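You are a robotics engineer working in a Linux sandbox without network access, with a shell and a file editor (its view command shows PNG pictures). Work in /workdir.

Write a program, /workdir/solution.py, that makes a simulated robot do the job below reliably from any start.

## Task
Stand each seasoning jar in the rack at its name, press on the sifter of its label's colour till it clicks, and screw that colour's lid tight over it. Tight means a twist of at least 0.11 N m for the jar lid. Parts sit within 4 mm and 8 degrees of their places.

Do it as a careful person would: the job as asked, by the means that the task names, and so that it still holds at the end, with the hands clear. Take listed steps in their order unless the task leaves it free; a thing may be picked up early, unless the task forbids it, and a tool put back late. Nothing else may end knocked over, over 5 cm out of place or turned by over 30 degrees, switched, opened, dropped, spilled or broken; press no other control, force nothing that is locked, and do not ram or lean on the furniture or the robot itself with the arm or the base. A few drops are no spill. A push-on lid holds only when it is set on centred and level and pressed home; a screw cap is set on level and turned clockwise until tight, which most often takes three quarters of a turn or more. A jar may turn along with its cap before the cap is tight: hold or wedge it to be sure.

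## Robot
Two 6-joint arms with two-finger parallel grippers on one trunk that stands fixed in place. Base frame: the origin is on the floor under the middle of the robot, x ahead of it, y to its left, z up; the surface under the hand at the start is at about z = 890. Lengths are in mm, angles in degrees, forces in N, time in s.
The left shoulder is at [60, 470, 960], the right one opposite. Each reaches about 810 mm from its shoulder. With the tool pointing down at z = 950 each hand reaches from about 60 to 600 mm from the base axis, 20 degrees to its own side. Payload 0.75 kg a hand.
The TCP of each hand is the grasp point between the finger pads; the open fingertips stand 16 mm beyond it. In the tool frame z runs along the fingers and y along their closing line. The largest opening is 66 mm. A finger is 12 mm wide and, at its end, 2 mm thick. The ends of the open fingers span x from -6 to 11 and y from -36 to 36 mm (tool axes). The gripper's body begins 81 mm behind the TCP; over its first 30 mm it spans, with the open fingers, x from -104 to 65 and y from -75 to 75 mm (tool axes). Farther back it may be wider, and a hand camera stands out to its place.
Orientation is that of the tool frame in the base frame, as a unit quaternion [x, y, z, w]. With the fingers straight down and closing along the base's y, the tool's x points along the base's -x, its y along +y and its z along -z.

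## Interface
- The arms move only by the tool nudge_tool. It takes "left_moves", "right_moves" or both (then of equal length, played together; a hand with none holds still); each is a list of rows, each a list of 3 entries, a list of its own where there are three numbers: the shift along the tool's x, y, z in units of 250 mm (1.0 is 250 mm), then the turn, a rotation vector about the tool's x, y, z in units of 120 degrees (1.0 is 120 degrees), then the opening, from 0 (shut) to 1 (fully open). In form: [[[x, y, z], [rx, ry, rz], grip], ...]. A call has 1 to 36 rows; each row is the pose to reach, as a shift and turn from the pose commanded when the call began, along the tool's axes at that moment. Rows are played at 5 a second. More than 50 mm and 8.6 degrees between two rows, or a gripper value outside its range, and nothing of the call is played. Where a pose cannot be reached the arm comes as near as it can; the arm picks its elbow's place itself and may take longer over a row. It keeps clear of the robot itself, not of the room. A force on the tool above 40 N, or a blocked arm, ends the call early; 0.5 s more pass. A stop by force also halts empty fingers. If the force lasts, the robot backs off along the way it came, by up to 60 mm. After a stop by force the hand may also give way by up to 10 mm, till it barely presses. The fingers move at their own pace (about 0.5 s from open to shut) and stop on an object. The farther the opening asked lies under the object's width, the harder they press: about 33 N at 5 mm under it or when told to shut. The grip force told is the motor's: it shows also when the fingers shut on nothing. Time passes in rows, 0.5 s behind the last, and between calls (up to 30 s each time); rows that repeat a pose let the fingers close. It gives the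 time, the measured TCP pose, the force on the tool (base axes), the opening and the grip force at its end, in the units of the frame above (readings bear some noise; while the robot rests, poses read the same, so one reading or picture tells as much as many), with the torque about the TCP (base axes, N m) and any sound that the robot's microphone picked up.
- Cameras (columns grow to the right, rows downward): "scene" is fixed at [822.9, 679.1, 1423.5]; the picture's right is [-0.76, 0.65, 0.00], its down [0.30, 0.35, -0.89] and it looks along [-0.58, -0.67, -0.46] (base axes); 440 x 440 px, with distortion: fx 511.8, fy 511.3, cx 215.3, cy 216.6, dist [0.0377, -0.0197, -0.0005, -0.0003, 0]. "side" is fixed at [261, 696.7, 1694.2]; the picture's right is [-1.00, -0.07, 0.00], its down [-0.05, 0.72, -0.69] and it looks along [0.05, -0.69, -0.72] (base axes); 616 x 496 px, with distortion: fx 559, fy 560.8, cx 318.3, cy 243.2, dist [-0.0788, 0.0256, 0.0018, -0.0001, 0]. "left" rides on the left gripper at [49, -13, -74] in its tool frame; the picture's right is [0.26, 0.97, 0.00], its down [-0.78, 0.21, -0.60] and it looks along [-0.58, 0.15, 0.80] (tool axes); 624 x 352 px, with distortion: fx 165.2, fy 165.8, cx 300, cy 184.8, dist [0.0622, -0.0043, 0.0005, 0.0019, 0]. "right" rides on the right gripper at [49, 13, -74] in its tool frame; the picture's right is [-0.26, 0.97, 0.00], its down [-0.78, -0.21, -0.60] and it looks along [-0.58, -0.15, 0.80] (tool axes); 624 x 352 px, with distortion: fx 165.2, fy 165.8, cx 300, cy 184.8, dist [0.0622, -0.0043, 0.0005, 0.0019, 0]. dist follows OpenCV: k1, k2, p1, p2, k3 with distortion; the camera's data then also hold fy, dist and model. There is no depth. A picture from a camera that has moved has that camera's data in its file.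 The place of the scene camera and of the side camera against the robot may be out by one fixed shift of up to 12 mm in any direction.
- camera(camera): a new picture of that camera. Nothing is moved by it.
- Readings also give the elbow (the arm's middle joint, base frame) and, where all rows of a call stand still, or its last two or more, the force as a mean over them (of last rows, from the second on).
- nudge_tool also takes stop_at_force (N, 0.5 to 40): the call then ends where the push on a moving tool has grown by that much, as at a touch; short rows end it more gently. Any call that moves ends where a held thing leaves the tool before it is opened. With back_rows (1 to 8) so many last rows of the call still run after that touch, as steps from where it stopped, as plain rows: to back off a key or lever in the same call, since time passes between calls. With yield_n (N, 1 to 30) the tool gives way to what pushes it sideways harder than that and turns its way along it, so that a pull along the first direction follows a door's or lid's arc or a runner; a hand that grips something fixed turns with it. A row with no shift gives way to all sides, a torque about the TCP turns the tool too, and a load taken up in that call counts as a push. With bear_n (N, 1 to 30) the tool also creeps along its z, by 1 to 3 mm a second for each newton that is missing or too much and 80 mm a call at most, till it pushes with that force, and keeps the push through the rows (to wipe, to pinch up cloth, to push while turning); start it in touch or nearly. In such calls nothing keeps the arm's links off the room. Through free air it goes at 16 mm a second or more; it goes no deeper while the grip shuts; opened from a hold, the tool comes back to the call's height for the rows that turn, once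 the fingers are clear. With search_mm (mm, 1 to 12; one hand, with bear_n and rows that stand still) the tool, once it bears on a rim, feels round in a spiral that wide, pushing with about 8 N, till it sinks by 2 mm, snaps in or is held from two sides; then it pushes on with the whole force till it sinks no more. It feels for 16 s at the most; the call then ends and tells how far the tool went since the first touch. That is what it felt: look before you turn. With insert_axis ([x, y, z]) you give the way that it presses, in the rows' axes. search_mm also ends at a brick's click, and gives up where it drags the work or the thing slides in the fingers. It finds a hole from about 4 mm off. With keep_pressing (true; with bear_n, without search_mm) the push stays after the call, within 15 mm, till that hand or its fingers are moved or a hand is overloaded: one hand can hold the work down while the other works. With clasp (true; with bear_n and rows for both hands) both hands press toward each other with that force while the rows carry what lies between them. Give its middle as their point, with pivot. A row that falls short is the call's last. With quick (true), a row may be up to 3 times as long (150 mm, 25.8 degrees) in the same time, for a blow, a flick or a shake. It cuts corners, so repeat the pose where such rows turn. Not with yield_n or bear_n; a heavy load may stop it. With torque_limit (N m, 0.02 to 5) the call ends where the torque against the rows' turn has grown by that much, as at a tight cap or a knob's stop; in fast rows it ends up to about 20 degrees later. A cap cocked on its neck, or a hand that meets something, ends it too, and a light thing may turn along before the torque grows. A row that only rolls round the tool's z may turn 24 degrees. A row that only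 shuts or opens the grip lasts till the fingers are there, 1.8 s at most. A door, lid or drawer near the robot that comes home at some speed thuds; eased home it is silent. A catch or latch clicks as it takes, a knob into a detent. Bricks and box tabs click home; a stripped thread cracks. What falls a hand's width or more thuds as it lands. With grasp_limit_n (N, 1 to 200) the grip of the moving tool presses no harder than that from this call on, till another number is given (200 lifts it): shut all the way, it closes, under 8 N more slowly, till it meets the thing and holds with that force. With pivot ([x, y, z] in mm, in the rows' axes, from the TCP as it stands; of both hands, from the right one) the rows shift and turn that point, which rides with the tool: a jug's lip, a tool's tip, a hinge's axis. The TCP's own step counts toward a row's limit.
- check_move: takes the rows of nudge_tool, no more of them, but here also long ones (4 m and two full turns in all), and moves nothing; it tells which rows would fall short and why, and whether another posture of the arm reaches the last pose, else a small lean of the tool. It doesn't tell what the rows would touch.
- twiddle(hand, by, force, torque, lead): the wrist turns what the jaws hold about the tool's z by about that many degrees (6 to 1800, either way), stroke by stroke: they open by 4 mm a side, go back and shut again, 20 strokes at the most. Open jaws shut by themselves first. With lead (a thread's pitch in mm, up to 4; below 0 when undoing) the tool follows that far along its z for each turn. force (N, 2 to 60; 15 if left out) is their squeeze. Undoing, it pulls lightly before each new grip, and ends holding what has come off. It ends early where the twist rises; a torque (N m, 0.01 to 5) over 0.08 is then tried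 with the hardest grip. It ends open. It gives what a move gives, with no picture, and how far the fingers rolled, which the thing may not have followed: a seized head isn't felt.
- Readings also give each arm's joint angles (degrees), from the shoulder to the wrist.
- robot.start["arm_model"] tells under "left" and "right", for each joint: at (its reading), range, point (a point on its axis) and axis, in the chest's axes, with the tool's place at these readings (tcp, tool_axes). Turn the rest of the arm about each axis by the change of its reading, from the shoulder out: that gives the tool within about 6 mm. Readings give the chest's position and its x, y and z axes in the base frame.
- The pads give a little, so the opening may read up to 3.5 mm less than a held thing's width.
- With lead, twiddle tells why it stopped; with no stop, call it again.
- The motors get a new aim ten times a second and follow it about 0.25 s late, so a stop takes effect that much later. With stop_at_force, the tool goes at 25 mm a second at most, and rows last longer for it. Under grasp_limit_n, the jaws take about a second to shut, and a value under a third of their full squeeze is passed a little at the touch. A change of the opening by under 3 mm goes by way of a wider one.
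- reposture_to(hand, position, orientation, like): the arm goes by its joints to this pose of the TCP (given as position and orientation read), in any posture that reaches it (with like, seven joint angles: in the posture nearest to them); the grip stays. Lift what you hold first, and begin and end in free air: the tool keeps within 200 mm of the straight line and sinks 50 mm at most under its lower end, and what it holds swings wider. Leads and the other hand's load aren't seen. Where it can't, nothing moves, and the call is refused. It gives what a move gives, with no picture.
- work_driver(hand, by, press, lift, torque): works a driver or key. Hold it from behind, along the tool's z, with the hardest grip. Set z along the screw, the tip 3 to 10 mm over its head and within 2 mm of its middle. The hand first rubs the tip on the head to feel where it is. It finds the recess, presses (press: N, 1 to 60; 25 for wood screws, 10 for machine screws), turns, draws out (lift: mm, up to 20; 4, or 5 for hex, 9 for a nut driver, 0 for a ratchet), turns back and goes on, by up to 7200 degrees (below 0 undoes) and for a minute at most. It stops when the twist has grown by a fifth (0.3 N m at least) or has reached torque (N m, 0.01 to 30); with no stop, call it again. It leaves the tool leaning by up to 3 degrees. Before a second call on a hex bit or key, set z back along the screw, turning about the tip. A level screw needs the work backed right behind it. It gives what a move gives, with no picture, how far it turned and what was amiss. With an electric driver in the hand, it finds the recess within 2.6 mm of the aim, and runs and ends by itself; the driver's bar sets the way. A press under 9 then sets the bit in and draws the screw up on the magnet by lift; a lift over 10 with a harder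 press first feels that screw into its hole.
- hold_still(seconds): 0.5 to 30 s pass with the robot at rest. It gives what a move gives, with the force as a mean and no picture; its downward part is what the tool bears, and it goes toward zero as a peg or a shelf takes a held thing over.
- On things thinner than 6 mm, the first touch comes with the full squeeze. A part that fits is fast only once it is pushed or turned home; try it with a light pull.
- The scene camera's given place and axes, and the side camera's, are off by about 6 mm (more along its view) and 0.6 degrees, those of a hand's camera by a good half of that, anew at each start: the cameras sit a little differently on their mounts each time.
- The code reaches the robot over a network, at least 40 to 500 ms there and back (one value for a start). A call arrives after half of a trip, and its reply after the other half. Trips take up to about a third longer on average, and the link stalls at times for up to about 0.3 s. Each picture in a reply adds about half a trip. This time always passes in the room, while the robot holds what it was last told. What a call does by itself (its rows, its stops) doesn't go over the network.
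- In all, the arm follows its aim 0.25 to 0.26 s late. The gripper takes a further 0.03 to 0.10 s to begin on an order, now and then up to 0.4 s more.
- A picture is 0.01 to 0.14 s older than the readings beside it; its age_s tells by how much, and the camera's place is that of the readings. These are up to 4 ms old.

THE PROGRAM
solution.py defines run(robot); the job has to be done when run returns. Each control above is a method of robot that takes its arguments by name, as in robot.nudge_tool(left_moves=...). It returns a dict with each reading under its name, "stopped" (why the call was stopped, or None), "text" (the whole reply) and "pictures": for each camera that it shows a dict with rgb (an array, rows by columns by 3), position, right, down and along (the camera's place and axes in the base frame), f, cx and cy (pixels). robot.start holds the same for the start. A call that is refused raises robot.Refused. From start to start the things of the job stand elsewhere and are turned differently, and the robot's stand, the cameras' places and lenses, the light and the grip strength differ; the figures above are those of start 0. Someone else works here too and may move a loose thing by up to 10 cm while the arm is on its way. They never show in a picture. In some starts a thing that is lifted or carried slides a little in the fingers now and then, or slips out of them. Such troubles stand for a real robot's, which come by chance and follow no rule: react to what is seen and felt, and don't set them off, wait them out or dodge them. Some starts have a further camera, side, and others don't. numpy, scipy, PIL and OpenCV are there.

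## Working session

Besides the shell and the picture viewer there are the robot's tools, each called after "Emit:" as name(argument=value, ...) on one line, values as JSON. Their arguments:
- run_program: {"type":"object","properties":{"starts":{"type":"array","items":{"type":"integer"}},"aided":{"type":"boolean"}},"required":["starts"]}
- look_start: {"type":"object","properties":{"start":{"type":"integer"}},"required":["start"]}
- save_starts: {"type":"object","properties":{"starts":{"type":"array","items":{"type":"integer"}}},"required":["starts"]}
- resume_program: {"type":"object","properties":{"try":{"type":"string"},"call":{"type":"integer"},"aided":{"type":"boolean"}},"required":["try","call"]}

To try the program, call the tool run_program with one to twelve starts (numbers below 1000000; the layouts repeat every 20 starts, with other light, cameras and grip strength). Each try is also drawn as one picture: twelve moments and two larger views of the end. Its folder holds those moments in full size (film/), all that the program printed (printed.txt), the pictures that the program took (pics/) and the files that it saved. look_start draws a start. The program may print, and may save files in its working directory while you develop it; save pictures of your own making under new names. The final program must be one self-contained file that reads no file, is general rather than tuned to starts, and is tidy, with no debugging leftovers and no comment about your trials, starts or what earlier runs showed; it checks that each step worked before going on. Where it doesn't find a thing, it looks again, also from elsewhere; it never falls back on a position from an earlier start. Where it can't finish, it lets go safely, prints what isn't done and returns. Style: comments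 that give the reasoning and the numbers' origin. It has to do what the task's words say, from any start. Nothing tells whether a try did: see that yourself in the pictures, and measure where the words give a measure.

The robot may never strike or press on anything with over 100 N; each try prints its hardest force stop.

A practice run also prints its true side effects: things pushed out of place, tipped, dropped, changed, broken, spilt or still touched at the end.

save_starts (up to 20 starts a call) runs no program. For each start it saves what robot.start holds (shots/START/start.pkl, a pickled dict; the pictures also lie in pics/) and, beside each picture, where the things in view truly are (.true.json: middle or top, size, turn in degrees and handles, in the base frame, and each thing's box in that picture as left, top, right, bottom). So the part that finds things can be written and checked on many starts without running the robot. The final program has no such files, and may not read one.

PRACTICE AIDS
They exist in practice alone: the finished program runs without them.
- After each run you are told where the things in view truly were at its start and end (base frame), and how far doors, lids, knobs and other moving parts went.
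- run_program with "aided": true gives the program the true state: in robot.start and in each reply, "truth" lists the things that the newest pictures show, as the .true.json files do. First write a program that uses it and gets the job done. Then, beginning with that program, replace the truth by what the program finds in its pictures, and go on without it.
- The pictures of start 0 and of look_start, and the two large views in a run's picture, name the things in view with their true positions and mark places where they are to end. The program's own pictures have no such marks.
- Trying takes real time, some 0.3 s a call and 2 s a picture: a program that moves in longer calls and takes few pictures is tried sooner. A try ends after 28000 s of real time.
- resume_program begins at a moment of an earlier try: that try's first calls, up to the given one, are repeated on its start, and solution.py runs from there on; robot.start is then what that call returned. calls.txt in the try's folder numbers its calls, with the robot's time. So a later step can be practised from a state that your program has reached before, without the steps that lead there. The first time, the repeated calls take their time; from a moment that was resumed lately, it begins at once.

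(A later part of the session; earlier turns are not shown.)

Emit:
run_program(starts=[320,321,324,328,329,330,331,334,336,338,343,345])

```text
start 320: the program ran to its end; ended at 1062 s after 682 calls; force stops 0; side effects: none; picture: runs/034_start320/film.png
truly, at the start (base frame, mm): seasoning rack middle [447.0, -4.0, 904.0], turned -89.0 degrees; chilli jar middle [443.0, 215.0, 929.0], turned 124.0 degrees; sesame jar middle [342.0, 308.0, 929.0], turned 76.0 degrees; seaweed jar middle [440.0, 344.0, 929.0], turned 161.0 degrees; sea salt jar middle [308.0, 219.0, 929.0], turned 67.0 degrees; jar sifter middle [344.0, -75.0, 896.0], turned -99.0 degrees; jar lid middle [351.0, -388.0, 904.0], turned 124.0 degrees; jar sifter middle [350.0, 134.0, 896.0], turned 35.0 degrees; jar lid middle [466.0, -209.0, 904.0], turned -31.0 degrees; jar sifter middle [327.0, -150.0, 896.0], turned 1.0 degrees; jar lid middle [342.0, -244.0, 904.0], turned 75.0 degrees; jar sifter middle [339.0, 0.0, 896.0], turned 7.0 degrees; jar lid middle [428.0, -314.0, 904.0], turned 103.0 degrees; kitchen scale tare button middle [554.0, -45.0, 909.0], slid to -0.0 (shut 0.0, open 2.0); teaspoon middle [520.0, 250.0, 897.0], turned -90.0 degrees; cereal bowl middle [590.0, -180.0, 921.0], turned -90.0 degrees
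truly, at the end (base frame, mm): seasoning rack middle [447.0, -4.0, 904.0], turned -89.0 degrees; chilli jar middle [453.0, 105.0, 939.0], turned 91.0 degrees; sesame jar middle [454.0, 33.0, 939.0], turned 92.0 degrees; seaweed jar middle [455.0, -41.0, 939.0], turned 91.0 degrees; sea salt jar middle [455.0, -112.0, 939.0], turned 0.0 degrees; jar sifter middle [453.0, 105.0, 976.0], turned -83.0 degrees; jar lid middle [453.0, 105.0, 972.0], turned -174.0 degrees; jar sifter middle [454.0, 33.0, 976.0], turned 42.0 degrees; jar lid middle [454.0, 33.0, 972.0], turned -15.0 degrees; jar sifter middle [455.0, -41.0, 976.0], turned -6.0 degrees; jar lid middle [455.0, -41.0, 972.0], turned 80.0 degrees; jar sifter middle [455.0, -112.0, 976.0], turned -15.0 degrees; jar lid middle [455.0, -112.0, 972.0], turned 117.0 degrees; mug middle [580.0, -380.0, 937.0], turned 110.0 degrees; teaspoon middle [520.0, 250.0, 897.0], turned -90.0 degrees; kettle switch middle [613.0, 212.0, 928.0], turned to 0.0 degrees (shut 0.0, open 14.0)
truly, parts that move: kitchen scale tare button slides from 0 (shut) to 2 (open) mm: -0 at the start, -0 to -0 on the way, -0 at the end; kettle switch turns from 0 (shut) to 14 (open) degrees: 0 at the start, 0 to 0 on the way, 0 at the end; kettle lid turns from 0 (shut) to 82 (open) degrees: -0 at the start, -0 to -0 on the way, -0 at the end

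start 321: the program ran to its end; ended at 1162 s after 622 calls; force stops 0; side effects: none; picture: runs/034_start321/film.png
truly, at the start (base frame, mm): seasoning rack middle [500.0, 16.0, 904.0], turned -93.0 degrees; chilli jar middle [426.0, 238.0, 929.0], turned -58.0 degrees; sesame jar middle [428.0, 328.0, 929.0], turned 49.0 degrees; seaweed jar middle [508.0, 306.0, 929.0], turned -27.0 degrees; sea salt jar middle [349.0, 187.0, 929.0], turned 156.0 degrees; jar sifter middle [370.0, -15.0, 896.0], turned 119.0 degrees; jar lid middle [518.0, -352.0, 904.0], turned -10.0 degrees; jar sifter middle [336.0, 114.0, 896.0], turned -90.0 degrees; jar lid middle [448.0, -232.0, 904.0], turned -119.0 degrees; jar sifter middle [335.0, -166.0, 896.0], turned 110.0 degrees; jar lid middle [407.0, -147.0, 904.0], turned -84.0 degrees; jar sifter middle [395.0, 71.0, 896.0], turned -136.0 degrees; jar lid middle [529.0, -188.0, 904.0], turned 154.0 degrees; teaspoon middle [570.0, 250.0, 897.0], turned -90.0 degrees; kitchen scale tare button middle [604.0, -45.0, 909.0], slid to -0.0 (shut 0.0, open 2.0); cereal bowl middle [640.0, -180.0, 921.0], turned -90.0 degrees
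truly, at the end (base frame, mm): seasoning rack middle [500.0, 15.0, 904.0], turned -93.0 degrees; chilli jar middle [514.0, 123.0, 939.0], turned -91.0 degrees; sesame jar middle [510.0, 52.0, 939.0], turned -2.0 degrees; seaweed jar middle [506.0, -21.0, 939.0], turned -94.0 degrees; sea salt jar middle [502.0, -94.0, 939.0], turned 87.0 degrees; jar sifter middle [514.0, 123.0, 976.0], turned 137.0 degrees; jar lid middle [514.0, 123.0, 972.0], turned 54.0 degrees; jar sifter middle [510.0, 52.0, 976.0], turned -76.0 degrees; jar lid middle [510.0, 52.0, 972.0], turned -95.0 degrees; jar sifter middle [506.0, -21.0, 976.0], turned 103.0 degrees; jar lid middle [506.0, -21.0, 972.0], turned -78.0 degrees; jar sifter middle [502.0, -94.0, 976.0], turned -150.0 degrees; jar lid middle [502.0, -94.0, 972.0], turned 167.0 degrees; teaspoon middle [570.0, 250.0, 897.0], turned -90.0 degrees; mug middle [630.0, -380.0, 937.0], turned 110.0 degrees; kettle switch middle [663.0, 212.0, 928.0], turned to 0.0 degrees (shut 0.0, open 14.0)
truly, parts that move: kitchen scale tare button slides from 0 (shut) to 2 (open) mm: -0 at the start, -0 to -0 on the way, -0 at the end; kettle switch turns from 0 (shut) to 14 (open) degrees: 0 at the start, 0 to 0 on the way, 0 at the end; kettle lid turns from 0 (shut) to 82 (open) degrees: -0 at the start, -0 to -0 on the way, -0 at the end; cutlery drawer slides from 0 (shut) to 420 (open) mm: 0 at the start, 0 to 0 on the way, 0 at the end
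rack jar yellow - the yellow jar left the fingers

start 324: the program ran to its end; ended at 972 s after 607 calls; force stops 0; side effects: none; picture: runs/034_start324/film.png
truly, at the start (base frame, mm): seasoning rack middle [451.0, 14.0, 904.0], turned -93.0 degrees; chilli jar middle [414.0, 224.0, 929.0], turned -78.0 degrees; sesame jar middle [359.0, 308.0, 929.0], turned -173.0 degrees; seaweed jar middle [450.0, 313.0, 929.0], turned -34.0 degrees; sea salt jar middle [356.0, 110.0, 929.0], turned -25.0 degrees; jar sifter middle [324.0, -69.0, 896.0], turned -150.0 degrees; jar lid middle [329.0, -334.0, 904.0], turned -110.0 degrees; jar sifter middle [306.0, 211.0, 896.0], turned -169.0 degrees; jar lid middle [411.0, -232.0, 904.0], turned -72.0 degrees; jar sifter middle [338.0, -187.0, 896.0], turned -149.0 degrees; jar lid middle [338.0, -256.0, 904.0], turned 169.0 degrees; jar sifter middle [350.0, 38.0, 896.0], turned 19.0 degrees; jar lid middle [433.0, -360.0, 904.0], turned 61.0 degrees; teaspoon middle [520.0, 250.0, 897.0], turned -90.0 degrees; kitchen scale tare button middle [554.0, -45.0, 909.0], slid to -0.0 (shut 0.0, open 2.0); cereal bowl middle [590.0, -180.0, 921.0], turned -90.0 degrees
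truly, at the end (base frame, mm): seasoning rack middle [451.0, 14.0, 904.0], turned -93.0 degrees; chilli jar middle [464.0, 121.0, 939.0], turned -92.0 degrees; sesame jar middle [461.0, 50.0, 939.0], turned 178.0 degrees; seaweed jar middle [457.0, -23.0, 939.0], turned -92.0 degrees; sea salt jar middle [454.0, -94.0, 939.0], turned -5.0 degrees; jar sifter middle [464.0, 121.0, 976.0], turned -121.0 degrees; jar lid middle [464.0, 121.0, 972.0], turned -69.0 degrees; jar sifter middle [461.0, 50.0, 976.0], turned -169.0 degrees; jar lid middle [461.0, 50.0, 972.0], turned -49.0 degrees; jar sifter middle [457.0, -23.0, 976.0], turned -170.0 degrees; jar lid middle [457.0, -23.0, 972.0], turned 178.0 degrees; jar sifter middle [454.0, -94.0, 976.0], turned -1.0 degrees; jar lid middle [454.0, -94.0, 972.0], turned 85.0 degrees; teaspoon middle [520.0, 250.0, 897.0], turned -90.0 degrees; mug middle [580.0, -380.0, 937.0], turned 110.0 degrees; kettle switch middle [613.0, 213.0, 928.0], turned to 0.0 degrees (shut 0.0, open 14.0)
truly, parts that move: kitchen scale tare button slides from 0 (shut) to 2 (open) mm: -0 at the start, -0 to -0 on the way, -0 at the end; kettle switch turns from 0 (shut) to 14 (open) degrees: 0 at the start, 0 to 0 on the way, 0 at the end; kettle lid turns from 0 (shut) to 82 (open) degrees: -0 at the start, -0 to -0 on the way, -0 at the end

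start 328: the program ran to its end; ended at 1131 s after 669 calls; force stops 0; side effects: none; picture: runs/034_start328/film.png
truly, at the start (base frame, mm): seasoning rack middle [513.0, 37.0, 904.0], turned 90.0 degrees; chilli jar middle [544.0, 249.0, 929.0], turned 67.0 degrees; sesame jar middle [438.0, 391.0, 929.0], turned -108.0 degrees; seaweed jar middle [542.0, 354.0, 929.0], turned -18.0 degrees; sea salt jar middle [461.0, 227.0, 929.0], turned 87.0 degrees; jar sifter middle [411.0, 24.0, 896.0], turned -90.0 degrees; jar lid middle [411.0, -364.0, 904.0], turned -57.0 degrees; jar sifter middle [393.0, 173.0, 896.0], turned 113.0 degrees; jar lid middle [467.0, -179.0, 904.0], turned -58.0 degrees; jar sifter middle [411.0, -87.0, 896.0], turned -46.0 degrees; jar lid middle [386.0, -161.0, 904.0], turned 115.0 degrees; jar sifter middle [417.0, 82.0, 896.0], turned 122.0 degrees; jar lid middle [567.0, -235.0, 904.0], turned 132.0 degrees; cereal bowl middle [690.0, -130.0, 921.0], turned -90.0 degrees; kitchen scale tare button middle [654.0, 5.0, 909.0], slid to -0.0 (shut 0.0, open 2.0)
truly, at the end (base frame, mm): seasoning rack middle [513.0, 37.0, 904.0], turned 90.0 degrees; chilli jar middle [504.0, -71.0, 939.0], turned 0.0 degrees; sesame jar middle [504.0, 2.0, 939.0], turned 180.0 degrees; seaweed jar middle [504.0, 73.0, 939.0], turned -92.0 degrees; sea salt jar middle [503.0, 146.0, 939.0], turned 90.0 degrees; jar sifter middle [504.0, -71.0, 976.0], turned -105.0 degrees; jar lid middle [504.0, -71.0, 972.0], turned -32.0 degrees; jar sifter middle [504.0, 2.0, 976.0], turned 109.0 degrees; jar lid middle [504.0, 2.0, 972.0], turned -50.0 degrees; jar sifter middle [504.0, 73.0, 976.0], turned -31.0 degrees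; jar lid middle [504.0, 73.0, 972.0], turned 134.0 degrees; jar sifter middle [503.0, 146.0, 976.0], turned 133.0 degrees; jar lid middle [503.0, 146.0, 972.0], turned -178.0 degrees; teaspoon middle [620.0, 300.0, 897.0], turned -90.0 degrees; mug middle [680.0, -330.0, 937.0], turned 110.0 degrees
truly, parts that move: kitchen scale tare button slides from 0 (shut) to 2 (open) mm: -0 at the start, -0 to -0 on the way, -0 at the end; kettle switch turns from 0 (shut) to 14 (open) degrees: 0 at the start, 0 to 0 on the way, 0 at the end; kettle lid turns from 0 (shut) to 82 (open) degrees: -0 at the start, -0 to -0 on the way, -0 at the end; cutlery drawer slides from 0 (shut) to 420 (open) mm: 0 at the start, 0 to 0 on the way, 0 at the end

start 329: the program ran to its end; ended at 1052 s after 680 calls; force stops 0; side effects: none; picture: runs/034_start329/film.png
truly, at the start (base frame, mm): seasoning rack middle [469.0, -18.0, 904.0], turned -92.0 degrees; chilli jar middle [510.0, 216.0, 929.0], turned -5.0 degrees; sesame jar middle [417.0, 177.0, 929.0], turned 50.0 degrees; seaweed jar middle [446.0, 316.0, 929.0], turned 159.0 degrees; sea salt jar middle [345.0, 209.0, 929.0], turned 8.0 degrees; jar sifter middle [374.0, -77.0, 896.0], turned -111.0 degrees; jar lid middle [373.0, -408.0, 904.0], turned 77.0 degrees; jar sifter middle [359.0, 76.0, 896.0], turned 85.0 degrees; jar lid middle [425.0, -260.0, 904.0], turned 23.0 degrees; jar sifter middle [378.0, -158.0, 896.0], turned -63.0 degrees; jar lid middle [346.0, -255.0, 904.0], turned -20.0 degrees; jar sifter middle [338.0, 1.0, 896.0], turned 131.0 degrees; jar lid middle [490.0, -342.0, 904.0], turned 171.0 degrees; kitchen scale tare button middle [604.0, -95.0, 909.0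], slid to -0.0 (shut 0.0, open 2.0); cereal bowl middle [640.0, -230.0, 921.0], turned -90.0 degrees
truly, at the end (base frame, mm): seasoning rack middle [469.0, -18.0, 904.0], turned -92.0 degrees; chilli jar middle [481.0, 90.0, 939.0], turned -2.0 degrees; sesame jar middle [478.0, 18.0, 939.0], turned -4.0 degrees; seaweed jar middle [475.0, -56.0, 939.0], turned 88.0 degrees; sea salt jar middle [472.0, -127.0, 939.0], turned -2.0 degrees; jar sifter middle [481.0, 90.0, 976.0], turned -93.0 degrees; jar lid middle [481.0, 90.0, 972.0], turned 150.0 degrees; jar sifter middle [478.0, 18.0, 976.0], turned 91.0 degrees; jar lid middle [478.0, 18.0, 972.0], turned 38.0 degrees; jar sifter middle [475.0, -56.0, 976.0], turned -63.0 degrees; jar lid middle [475.0, -56.0, 972.0], turned -14.0 degrees; jar sifter middle [472.0, -127.0, 976.0], turned 111.0 degrees; jar lid middle [472.0, -127.0, 972.0], turned -166.0 degrees; mug middle [630.0, -430.0, 937.0], turned 110.0 degrees; teaspoon middle [570.0, 200.0, 897.0], turned -90.0 degrees; cereal bowl middle [640.0, -230.0, 921.0], turned -90.0 degrees
truly, parts that move: kitchen scale tare button slides from 0 (shut) to 2 (open) mm: -0 at the start, -0 to -0 on the way, -0 at the end; cutlery drawer slides from 0 (shut) to 420 (open) mm: 0 at the start, 0 to 0 on the way, 0 at the end; kettle switch turns from 0 (shut) to 14 (open) degrees: 0 at the start, 0 to 0 on the way, 0 at the end; kettle lid turns from 0 (shut) to 82 (open) degrees: -0 at the start, -0 to -0 on the way, -0 at the end
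screw lid red - the red lid has been moved

start 330: the program ran to its end; ended at 990 s after 657 calls; force stops 0; side effects: none; picture: runs/034_start330/film.png
truly, at the start (base frame, mm): seasoning rack middle [472.0, 9.0, 904.0], turned -81.0 degrees; chilli jar middle [430.0, 205.0, 929.0], turned -82.0 degrees; sesame jar middle [367.0, 314.0, 929.0], turned 100.0 degrees; seaweed jar middle [502.0, 261.0, 929.0], turned -131.0 degrees; sea salt jar middle [359.0, 150.0, 929.0], turned 41.0 degrees; jar sifter middle [360.0, -102.0, 896.0], turned 66.0 degrees; jar lid middle [372.0, -395.0, 904.0], turned -167.0 degrees; jar sifter middle [349.0, 73.0, 896.0], turned 151.0 degrees; jar lid middle [524.0, -240.0, 904.0], turned 156.0 degrees; jar sifter middle [350.0, -166.0, 896.0], turned 69.0 degrees; jar lid middle [429.0, -233.0, 904.0], turned -142.0 degrees; jar sifter middle [369.0, -20.0, 896.0], turned -20.0 degrees; jar lid middle [473.0, -325.0, 904.0], turned 112.0 degrees; cereal bowl middle [640.0, -230.0, 921.0], turned -90.0 degrees; kitchen scale tare button middle [604.0, -95.0, 909.0], slid to -0.0 (shut 0.0, open 2.0); teaspoon middle [570.0, 200.0, 897.0], turned -90.0 degrees
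truly, at the end (base frame, mm): seasoning rack middle [472.0, 9.0, 904.0], turned -81.0 degrees; chilli jar middle [463.0, 117.0, 939.0], turned -83.0 degrees; sesame jar middle [475.0, 47.0, 939.0], turned 99.0 degrees; seaweed jar middle [485.0, -26.0, 939.0], turned -170.0 degrees; jar sifter middle [463.0, 117.0, 976.0], turned 82.0 degrees; jar lid middle [463.0, 117.0, 972.0], turned -111.0 degrees; jar sifter middle [475.0, 47.0, 976.0], turned 160.0 degrees; jar lid middle [475.0, 47.0, 972.0], turned -176.0 degrees; jar sifter middle [485.0, -26.0, 976.0], turned 68.0 degrees; jar lid middle [485.0, -26.0, 972.0], turned -132.0 degrees; jar sifter middle [497.0, -95.0, 976.0], turned -35.0 degrees; jar lid middle [497.0, -95.0, 972.0], turned 136.0 degrees; mug middle [630.0, -430.0, 937.0], turned 110.0 degrees; teaspoon middle [570.0, 200.0, 897.0], turned -90.0 degrees; cereal bowl middle [640.0, -230.0, 921.0], turned -90.0 degrees; cutlery drawer middle [551.0, -272.0, 750.0], slid to 0.0 (shut 0.0, open 420.0)
truly, parts that move: kitchen scale tare button slides from 0 (shut) to 2 (open) mm: -0 at the start, -0 to -0 on the way, -0 at the end; kettle switch turns from 0 (shut) to 14 (open) degrees: 0 at the start, 0 to 0 on the way, 0 at the end; kettle lid turns from 0 (shut) to 82 (open) degrees: -0 at the start, -0 to -0 on the way, -0 at the end; cutlery drawer slides from 0 (shut) to 420 (open) mm: 0 at the start, 0 to 0 on the way, 0 at the end

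start 331: the program ran to its end; ended at 1329 s after 806 calls; force stops 0; side effects: none; picture: runs/034_start331/film.png
truly, at the start (base frame, mm): seasoning rack middle [546.0, 92.0, 904.0], turned -90.0 degrees; chilli jar middle [507.0, 297.0, 929.0], turned -15.0 degrees; sesame jar middle [394.0, 447.0, 929.0], turned -11.0 degrees; seaweed jar middle [564.0, 424.0, 929.0], turned 98.0 degrees; sea salt jar middle [422.0, 365.0, 929.0], turned -104.0 degrees; jar sifter middle [456.0, 93.0, 896.0], turned -121.0 degrees; jar lid middle [552.0, -295.0, 904.0], turned -98.0 degrees; jar sifter middle [414.0, 265.0, 896.0], turned -21.0 degrees; jar lid middle [557.0, -105.0, 904.0], turned -80.0 degrees; jar sifter middle [430.0, -5.0, 896.0], turned 92.0 degrees; jar lid middle [466.0, -136.0, 904.0], turned -82.0 degrees; jar sifter middle [437.0, 192.0, 896.0], turned -79.0 degrees; jar lid middle [545.0, -205.0, 904.0], turned 176.0 degrees; kitchen scale tare button middle [654.0, 55.0, 909.0], slid to -0.0 (shut 0.0, open 2.0)
truly, at the end (base frame, mm): seasoning rack middle [546.0, 91.0, 904.0], turned -90.0 degrees; chilli jar middle [554.0, 200.0, 939.0], turned 0.0 degrees; sesame jar middle [553.0, 128.0, 939.0], turned -1.0 degrees; seaweed jar middle [553.0, 56.0, 939.0], turned 90.0 degrees; sea salt jar middle [553.0, -17.0, 939.0], turned 179.0 degrees; jar sifter middle [554.0, 200.0, 976.0], turned -107.0 degrees; jar lid middle [554.0, 200.0, 972.0], turned -49.0 degrees; jar sifter middle [553.0, 128.0, 976.0], turned -28.0 degrees; jar lid middle [553.0, 128.0, 972.0], turned -60.0 degrees; jar sifter middle [553.0, 56.0, 976.0], turned 103.0 degrees; jar lid middle [553.0, 56.0, 972.0], turned -64.0 degrees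; jar sifter middle [553.0, -17.0, 976.0], turned -74.0 degrees; jar lid middle [553.0, -17.0, 972.0], turned -175.0 degrees; teaspoon middle [620.0, 350.0, 897.0], turned -90.0 degrees; mug middle [680.0, -280.0, 937.0], turned 110.0 degrees; kettle switch middle [714.0, 312.0, 928.0], turned to 0.0 degrees (shut 0.0, open 14.0)
truly, parts that move: kitchen scale tare button slides from 0 (shut) to 2 (open) mm: -0 at the start, -0 to -0 on the way, -0 at the end; kettle switch turns from 0 (shut) to 14 (open) degrees: 0 at the start, 0 to 0 on the way, 0 at the end; kettle lid turns from 0 (shut) to 82 (open) degrees: -0 at the start, -0 to -0 on the way, -0 at the end

start 334: the program ran to its end; ended at 935 s after 575 calls; force stops 0; side effects: none; picture: runs/034_start334/film.png
truly, at the start (base frame, mm): seasoning rack middle [428.0, 24.0, 904.0], turned -97.0 degrees; chilli jar middle [447.0, 235.0, 929.0], turned 57.0 degrees; sesame jar middle [352.0, 358.0, 929.0], turned -102.0 degrees; seaweed jar middle [462.0, 360.0, 929.0], turned 87.0 degrees; sea salt jar middle [349.0, 226.0, 929.0], turned -95.0 degrees; jar sifter middle [297.0, -85.0, 896.0], turned -131.0 degrees; jar lid middle [317.0, -370.0, 904.0], turned 47.0 degrees; jar sifter middle [320.0, 139.0, 896.0], turned -105.0 degrees; jar lid middle [442.0, -238.0, 904.0], turned -150.0 degrees; jar sifter middle [291.0, -161.0, 896.0], turned 177.0 degrees; jar lid middle [357.0, -184.0, 904.0], turned 82.0 degrees; jar sifter middle [310.0, 67.0, 896.0], turned -119.0 degrees; jar lid middle [409.0, -379.0, 904.0], turned -152.0 degrees; kitchen scale tare button middle [554.0, -45.0, 909.0], slid to -0.0 (shut 0.0, open 2.0); cereal bowl middle [590.0, -180.0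, 921.0], turned -90.0 degrees; teaspoon middle [520.0, 250.0, 897.0], turned -90.0 degrees
truly, at the end (base frame, mm): seasoning rack middle [428.0, 24.0, 904.0], turned -97.0 degrees; chilli jar middle [449.0, 130.0, 939.0], turned 83.0 degrees; sesame jar middle [439.0, 59.0, 939.0], turned -97.0 degrees; seaweed jar middle [431.0, -13.0, 939.0], turned 84.0 degrees; sea salt jar middle [423.0, -84.0, 939.0], turned -96.0 degrees; jar sifter middle [449.0, 130.0, 976.0], turned -107.0 degrees; jar lid middle [449.0, 130.0, 972.0], turned 83.0 degrees; jar sifter middle [439.0, 59.0, 976.0], turned -101.0 degrees; jar lid middle [439.0, 59.0, 972.0], turned -128.0 degrees; jar sifter middle [431.0, -13.0, 976.0], turned 175.0 degrees; jar lid middle [431.0, -13.0, 972.0], turned 90.0 degrees; jar sifter middle [423.0, -84.0, 976.0], turned -135.0 degrees; jar lid middle [423.0, -84.0, 972.0], turned -117.0 degrees; teaspoon middle [520.0, 250.0, 897.0], turned -90.0 degrees; mug middle [580.0, -380.0, 937.0], turned 110.0 degrees; kettle switch middle [613.0, 213.0, 928.0], turned to 0.0 degrees (shut 0.0, open 14.0)
truly, parts that move: kitchen scale tare button slides from 0 (shut) to 2 (open) mm: -0 at the start, -0 to -0 on the way, -0 at the end; kettle switch turns from 0 (shut) to 14 (open) degrees: 0 at the start, 0 to 0 on the way, 0 at the end; kettle lid turns from 0 (shut) to 82 (open) degrees: -0 at the start, -0 to -0 on the way, -0 at the end

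start 336: the program ran to its end; ended at 911 s after 554 calls; force stops 0; side effects: none; picture: runs/034_start336/film.png
truly, at the start (base frame, mm): seasoning rack middle [413.0, 10.0, 904.0], turned -90.0 degrees; chilli jar middle [452.0, 200.0, 929.0], turned -87.0 degrees; sesame jar middle [372.0, 305.0, 929.0], turned 86.0 degrees; seaweed jar middle [450.0, 330.0, 929.0], turned 91.0 degrees; sea salt jar middle [324.0, 230.0, 929.0], turned 136.0 degrees; jar sifter middle [309.0, -71.0, 896.0], turned -90.0 degrees; jar lid middle [372.0, -307.0, 904.0], turned -166.0 degrees; jar sifter middle [285.0, 156.0, 896.0], turned -23.0 degrees; jar lid middle [471.0, -231.0, 904.0], turned -33.0 degrees; jar sifter middle [277.0, -139.0, 896.0], turned -121.0 degrees; jar lid middle [349.0, -217.0, 904.0], turned -24.0 degrees; jar sifter middle [297.0, 41.0, 896.0], turned 170.0 degrees; jar lid middle [465.0, -317.0, 904.0], turned -173.0 degrees; kitchen scale tare button middle [554.0, -45.0, 909.0], slid to -0.0 (shut 0.0, open 2.0); teaspoon middle [520.0, 250.0, 897.0], turned -90.0 degrees; cereal bowl middle [590.0, -180.0, 921.0], turned -90.0 degrees
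truly, at the end (base frame, mm): seasoning rack middle [413.0, 10.0, 904.0], turned -90.0 degrees; chilli jar middle [421.0, 118.0, 939.0], turned -90.0 degrees; sesame jar middle [422.0, 47.0, 939.0], turned 0.0 degrees; seaweed jar middle [421.0, -26.0, 939.0], turned 88.0 degrees; sea salt jar middle [421.0, -98.0, 939.0], turned 88.0 degrees; jar sifter middle [421.0, 118.0, 976.0], turned -71.0 degrees; jar lid middle [421.0, 118.0, 972.0], turned -171.0 degrees; jar sifter middle [422.0, 47.0, 976.0], turned -18.0 degrees; jar lid middle [422.0, 47.0, 972.0], turned -11.0 degrees; jar sifter middle [421.0, -26.0, 976.0], turned -129.0 degrees; jar lid middle [421.0, -26.0, 972.0], turned -17.0 degrees; jar sifter middle [421.0, -98.0, 976.0], turned 147.0 degrees; jar lid middle [421.0, -98.0, 972.0], turned -153.0 degrees; mug middle [580.0, -380.0, 937.0], turned 110.0 degrees; teaspoon middle [520.0, 250.0, 897.0], turned -90.0 degrees; cereal bowl middle [590.0, -180.0, 921.0], turned -90.0 degrees
truly, parts that move: kitchen scale tare button slides from 0 (shut) to 2 (open) mm: -0 at the start, -0 to -0 on the way, -0 at the end; kettle switch turns from 0 (shut) to 14 (open) degrees: 0 at the start, 0 to 0 on the way, 0 at the end; kettle lid turns from 0 (shut) to 82 (open) degrees: -0 at the start, -0 to -0 on the way, -0 at the end; cutlery drawer slides from 0 (shut) to 420 (open) mm: 0 at the start, 0 to 0 on the way, 0 at the end
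rack jar yellow - the yellow jar is not where it was thought to be

start 338: the program ran to its end; ended at 1213 s after 721 calls; force stops 0; side effects: none; picture: runs/034_start338/film.png
truly, at the start (base frame, mm): seasoning rack middle [484.0, -49.0, 904.0], turned -85.0 degrees; chilli jar middle [451.0, 155.0, 929.0], turned -82.0 degrees; sesame jar middle [487.0, 240.0, 929.0], turned -76.0 degrees; seaweed jar middle [573.0, 264.0, 929.0], turned 83.0 degrees; sea salt jar middle [380.0, 106.0, 929.0], turned -76.0 degrees; jar sifter middle [365.0, -117.0, 896.0], turned 46.0 degrees; jar lid middle [354.0, -382.0, 904.0], turned -132.0 degrees; jar sifter middle [379.0, 20.0, 896.0], turned -23.0 degrees; jar lid middle [453.0, -306.0, 904.0], turned -135.0 degrees; jar sifter middle [386.0, -192.0, 896.0], turned -58.0 degrees; jar lid middle [322.0, -291.0, 904.0], turned -138.0 degrees; jar sifter middle [365.0, -51.0, 896.0], turned 17.0 degrees; jar lid middle [445.0, -402.0, 904.0], turned 53.0 degrees; teaspoon middle [570.0, 150.0, 897.0], turned -90.0 degrees; kitchen scale tare button middle [604.0, -145.0, 909.0], slid to -0.0 (shut 0.0, open 2.0); cereal bowl middle [640.0, -280.0, 921.0], turned -90.0 degrees
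truly, at the end (base frame, mm): seasoning rack middle [484.0, -49.0, 904.0], turned -85.0 degrees; chilli jar middle [482.0, 61.0, 939.0], turned -85.0 degrees; sesame jar middle [488.0, -12.0, 939.0], turned -86.0 degrees; seaweed jar middle [495.0, -84.0, 939.0], turned 94.0 degrees; sea salt jar middle [503.0, -156.0, 939.0], turned -85.0 degrees; jar sifter middle [482.0, 60.0, 976.0], turned 66.0 degrees; jar lid middle [482.0, 60.0, 972.0], turned -141.0 degrees; jar sifter middle [488.0, -12.0, 976.0], turned -35.0 degrees; jar lid middle [488.0, -12.0, 972.0], turned -117.0 degrees; jar sifter middle [495.0, -84.0, 976.0], turned -61.0 degrees; jar lid middle [495.0, -84.0, 972.0], turned -134.0 degrees; jar sifter middle [503.0, -156.0, 976.0], turned -3.0 degrees; jar lid middle [503.0, -156.0, 972.0], turned 75.0 degrees; mug middle [630.0, -480.0, 937.0], turned 110.0 degrees; cereal bowl middle [640.0, -280.0, 921.0], turned -90.0 degrees; kitchen scale tare button middle [604.0, -145.0, 909.0], slid to -0.0 (shut 0.0, open 2.0)
truly, parts that move: kitchen scale tare button slides from 0 (shut) to 2 (open) mm: -0 at the start, -0 to -0 on the way, -0 at the end; kettle switch turns from 0 (shut) to 14 (open) degrees: 0 at the start, 0 to 0 on the way, 0 at the end; kettle lid turns from 0 (shut) to 82 (open) degrees: -0 at the start, -0 to -0 on the way, -0 at the end; cutlery drawer slides from 0 (shut) to 420 (open) mm: 0 at the start, 0 to 0 on the way, 0 at the end
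press sifter red - the red sifter is not fast

start 343: the program ran to its end; ended at 989 s after 605 calls; force stops 0; side effects: none; picture: runs/034_start343/film.png
truly, at the start (base frame, mm): seasoning rack middle [457.0, -38.0, 904.0], turned -90.0 degrees; chilli jar middle [446.0, 195.0, 929.0], turned -54.0 degrees; sesame jar middle [382.0, 301.0, 929.0], turned 111.0 degrees; seaweed jar middle [463.0, 311.0, 929.0], turned 119.0 degrees; sea salt jar middle [348.0, 174.0, 929.0], turned -117.0 degrees; jar sifter middle [370.0, -80.0, 896.0], turned -92.0 degrees; jar lid middle [477.0, -452.0, 904.0], turned -146.0 degrees; jar sifter middle [364.0, 80.0, 896.0], turned -115.0 degrees; jar lid middle [501.0, -237.0, 904.0], turned 34.0 degrees; jar sifter middle [353.0, -146.0, 896.0], turned -79.0 degrees; jar lid middle [408.0, -235.0, 904.0], turned 110.0 degrees; jar sifter middle [352.0, -8.0, 896.0], turned 171.0 degrees; jar lid middle [412.0, -339.0, 904.0], turned 147.0 degrees; teaspoon middle [570.0, 200.0, 897.0], turned -90.0 degrees; kitchen scale tare button middle [604.0, -95.0, 909.0], slid to -0.0 (shut 0.0, open 2.0); cereal bowl middle [640.0, -230.0, 921.0], turned -90.0 degrees
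truly, at the end (base frame, mm): seasoning rack middle [457.0, -38.0, 904.0], turned -90.0 degrees; chilli jar middle [464.0, 70.0, 939.0], turned -91.0 degrees; sesame jar middle [464.0, -3.0, 939.0], turned 89.0 degrees; seaweed jar middle [465.0, -74.0, 939.0], turned 91.0 degrees; sea salt jar middle [467.0, -147.0, 939.0], turned -90.0 degrees; jar sifter middle [464.0, 70.0, 976.0], turned -81.0 degrees; jar lid middle [464.0, 70.0, 972.0], turned -89.0 degrees; jar sifter middle [464.0, -3.0, 976.0], turned -126.0 degrees; jar lid middle [464.0, -3.0, 972.0], turned 58.0 degrees; jar sifter middle [465.0, -74.0, 976.0], turned -78.0 degrees; jar lid middle [465.0, -74.0, 972.0], turned 121.0 degrees; jar sifter middle [467.0, -147.0, 976.0], turned 156.0 degrees; jar lid middle [467.0, -147.0, 972.0], turned 167.0 degrees; mug middle [630.0, -430.0, 937.0], turned 110.0 degrees; teaspoon middle [570.0, 200.0, 897.0], turned -90.0 degrees; cereal bowl middle [640.0, -230.0, 921.0], turned -90.0 degrees
truly, parts that move: kitchen scale tare button slides from 0 (shut) to 2 (open) mm: -0 at the start, -0 to -0 on the way, -0 at the end; kettle switch turns from 0 (shut) to 14 (open) degrees: 0 at the start, 0 to 0 on the way, 0 at the end; kettle lid turns from 0 (shut) to 82 (open) degrees: -0 at the start, -0 to -0 on the way, -0 at the end; cutlery drawer slides from 0 (shut) to 420 (open) mm: 0 at the start, 0 to 0 on the way, 0 at the end
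rack jar blue - the blue jar has been moved

start 345: the program ran to its end; ended at 1139 s after 756 calls; force stops 0; side effects: none; picture: runs/034_start345/film.png
truly, at the start (base frame, mm): seasoning rack middle [547.0, 55.0, 904.0], turned -88.0 degrees; chilli jar middle [492.0, 309.0, 929.0], turned 21.0 degrees; sesame jar middle [415.0, 383.0, 929.0], turned 132.0 degrees; seaweed jar middle [536.0, 402.0, 929.0], turned 37.0 degrees; sea salt jar middle [407.0, 248.0, 929.0], turned -171.0 degrees; jar sifter middle [404.0, 20.0, 896.0], turned -157.0 degrees; jar lid middle [414.0, -299.0, 904.0], turned -156.0 degrees; jar sifter middle [416.0, 172.0, 896.0], turned -60.0 degrees; jar lid middle [563.0, -144.0, 904.0], turned -12.0 degrees; jar sifter middle [462.0, -40.0, 896.0], turned -174.0 degrees; jar lid middle [451.0, -161.0, 904.0], turned 142.0 degrees; jar sifter middle [400.0, 114.0, 896.0], turned 90.0 degrees; jar lid middle [562.0, -292.0, 904.0], turned 91.0 degrees; cereal bowl middle [690.0, -130.0, 921.0], turned -90.0 degrees; kitchen scale tare button middle [654.0, 5.0, 909.0], slid to -0.0 (shut 0.0, open 2.0); mug middle [680.0, -330.0, 937.0], turned 110.0 degrees
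truly, at the end (base frame, mm): seasoning rack middle [547.0, 55.0, 904.0], turned -88.0 degrees; chilli jar middle [552.0, 164.0, 939.0], turned 3.0 degrees; sesame jar middle [553.0, 92.0, 939.0], turned 92.0 degrees; seaweed jar middle [556.0, 20.0, 939.0], turned 2.0 degrees; sea salt jar middle [558.0, -53.0, 939.0], turned -177.0 degrees; jar sifter middle [552.0, 164.0, 976.0], turned -134.0 degrees; jar lid middle [552.0, 164.0, 972.0], turned -106.0 degrees; jar sifter middle [553.0, 92.0, 976.0], turned -59.0 degrees; jar lid middle [553.0, 92.0, 972.0], turned 18.0 degrees; jar sifter middle [556.0, 20.0, 976.0], turned -167.0 degrees; jar lid middle [556.0, 20.0, 972.0], turned 144.0 degrees; jar sifter middle [558.0, -53.0, 976.0], turned 73.0 degrees; jar lid middle [558.0, -53.0, 972.0], turned 114.0 degrees; teaspoon middle [620.0, 300.0, 897.0], turned -90.0 degrees; mug middle [680.0, -330.0, 937.0], turned 110.0 degrees
truly, parts that move: kitchen scale tare button slides from 0 (shut) to 2 (open) mm: -0 at the start, -0 to -0 on the way, -0 at the end; kettle switch turns from 0 (shut) to 14 (open) degrees: 0 at the start, 0 to 0 on the way, 0 at the end; kettle lid turns from 0 (shut) to 82 (open) degrees: -0 at the start, -0 to -0 on the way, -0 at the end
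rack jar yellow - the yellow jar has been moved
```

View /workdir/runs/034_start330/film.png

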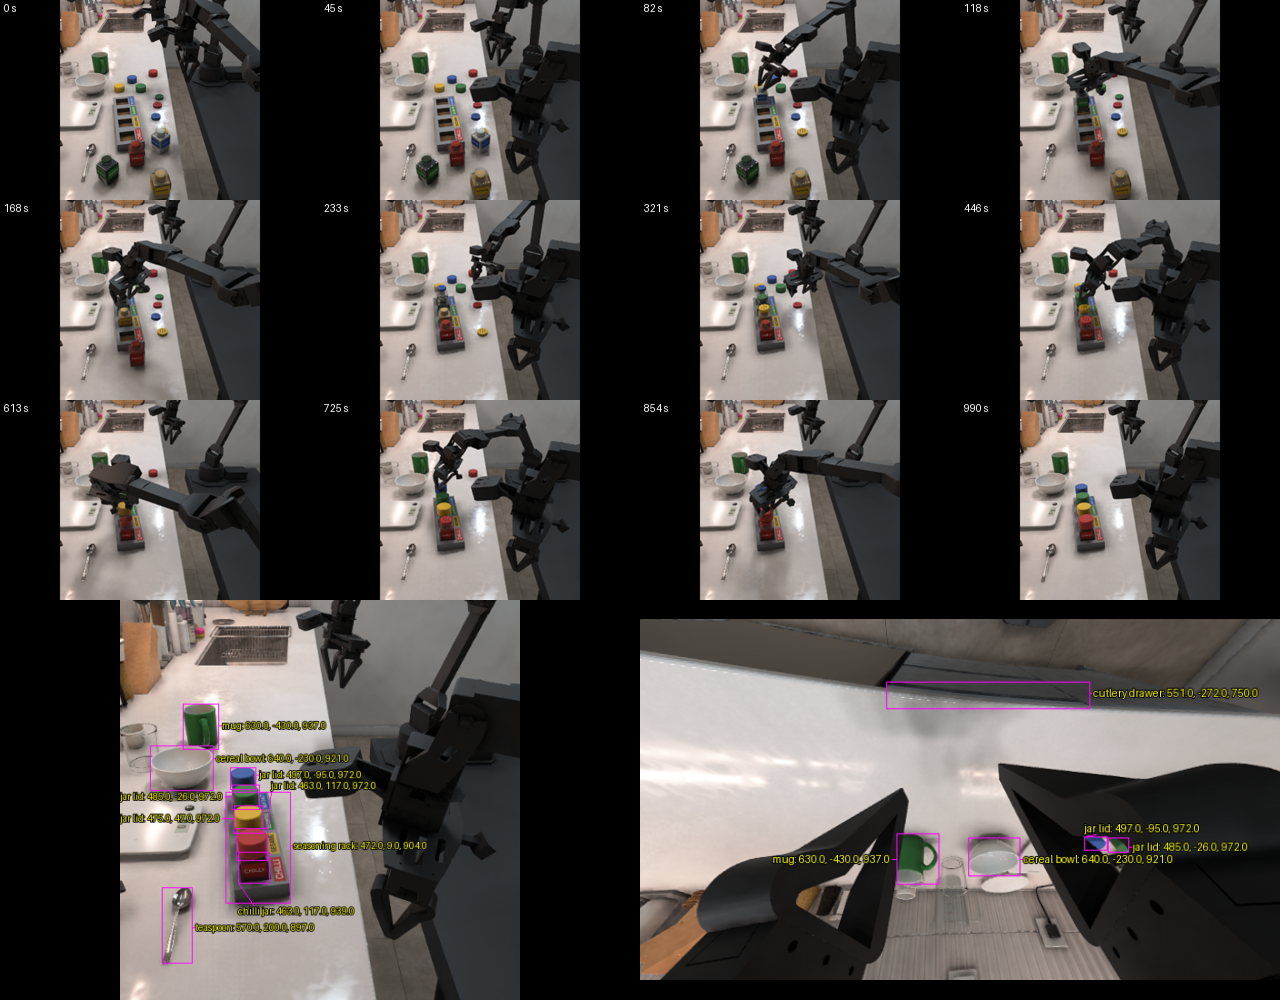

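View /workdir/runs/034_start321/film.png

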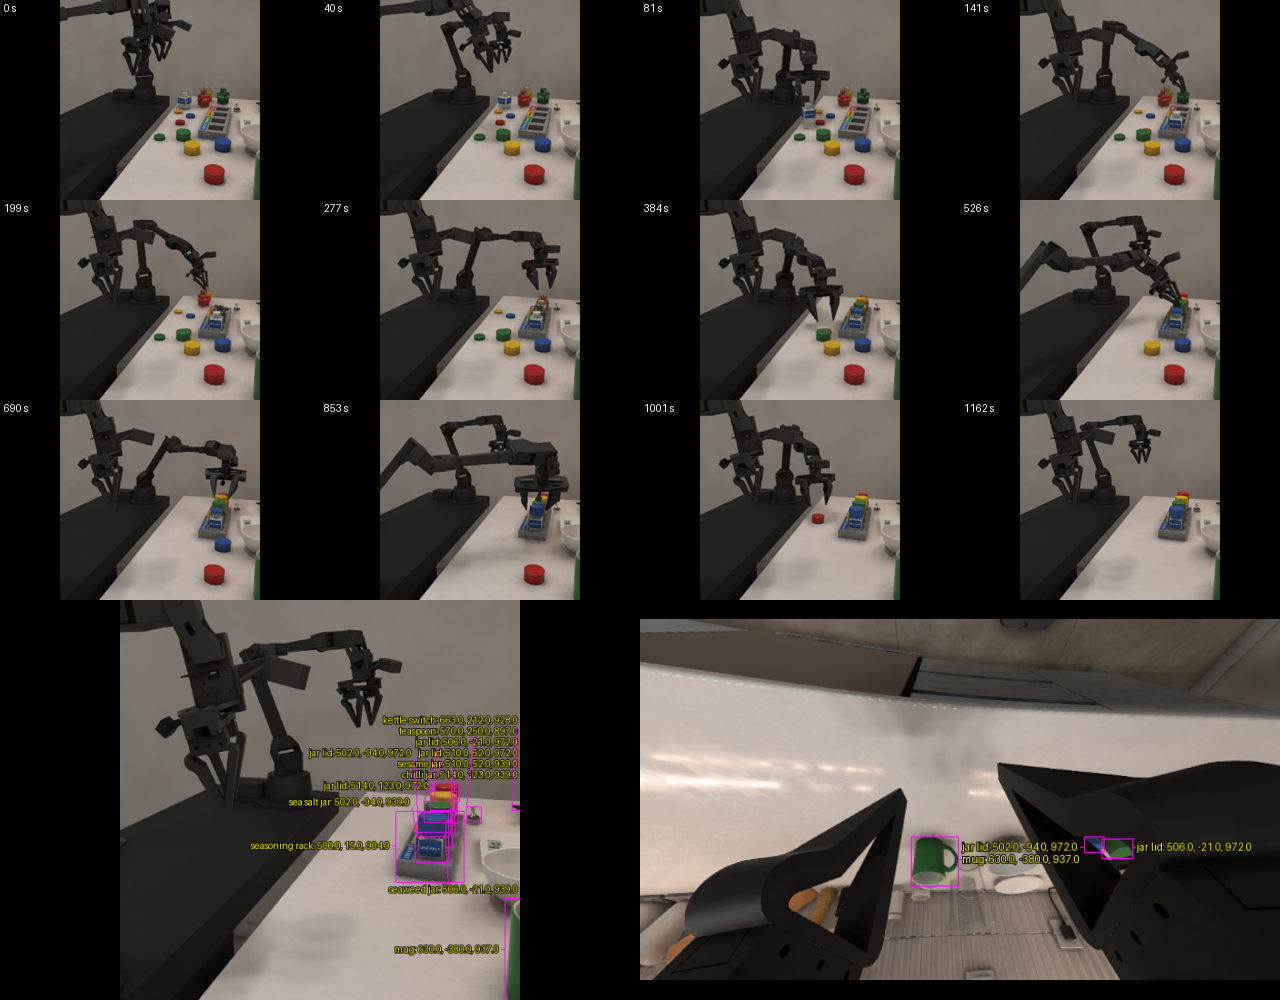

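```bash
cd /workdir && cmp solution.py runs/034_start330/solution.py && cmp solution.py /tmp/final_034.py && echo same; tail -n +1 runs/034_start*/printed.txt | grep -v '^$'
```

```text
same
==> runs/034_start320/printed.txt <==
==> runs/034_start321/printed.txt <==
rack jar yellow - the yellow jar left the fingers
==> runs/034_start324/printed.txt <==
==> runs/034_start328/printed.txt <==
==> runs/034_start329/printed.txt <==
screw lid red - the red lid has been moved
==> runs/034_start330/printed.txt <==
==> runs/034_start331/printed.txt <==
==> runs/034_start334/printed.txt <==
==> runs/034_start336/printed.txt <==
rack jar yellow - the yellow jar is not where it was thought to be
==> runs/034_start338/printed.txt <==
press sifter red - the red sifter is not fast
==> runs/034_start343/printed.txt <==
rack jar blue - the blue jar has been moved
==> runs/034_start345/printed.txt <==
rack jar yellow - the yellow jar has been moved
```

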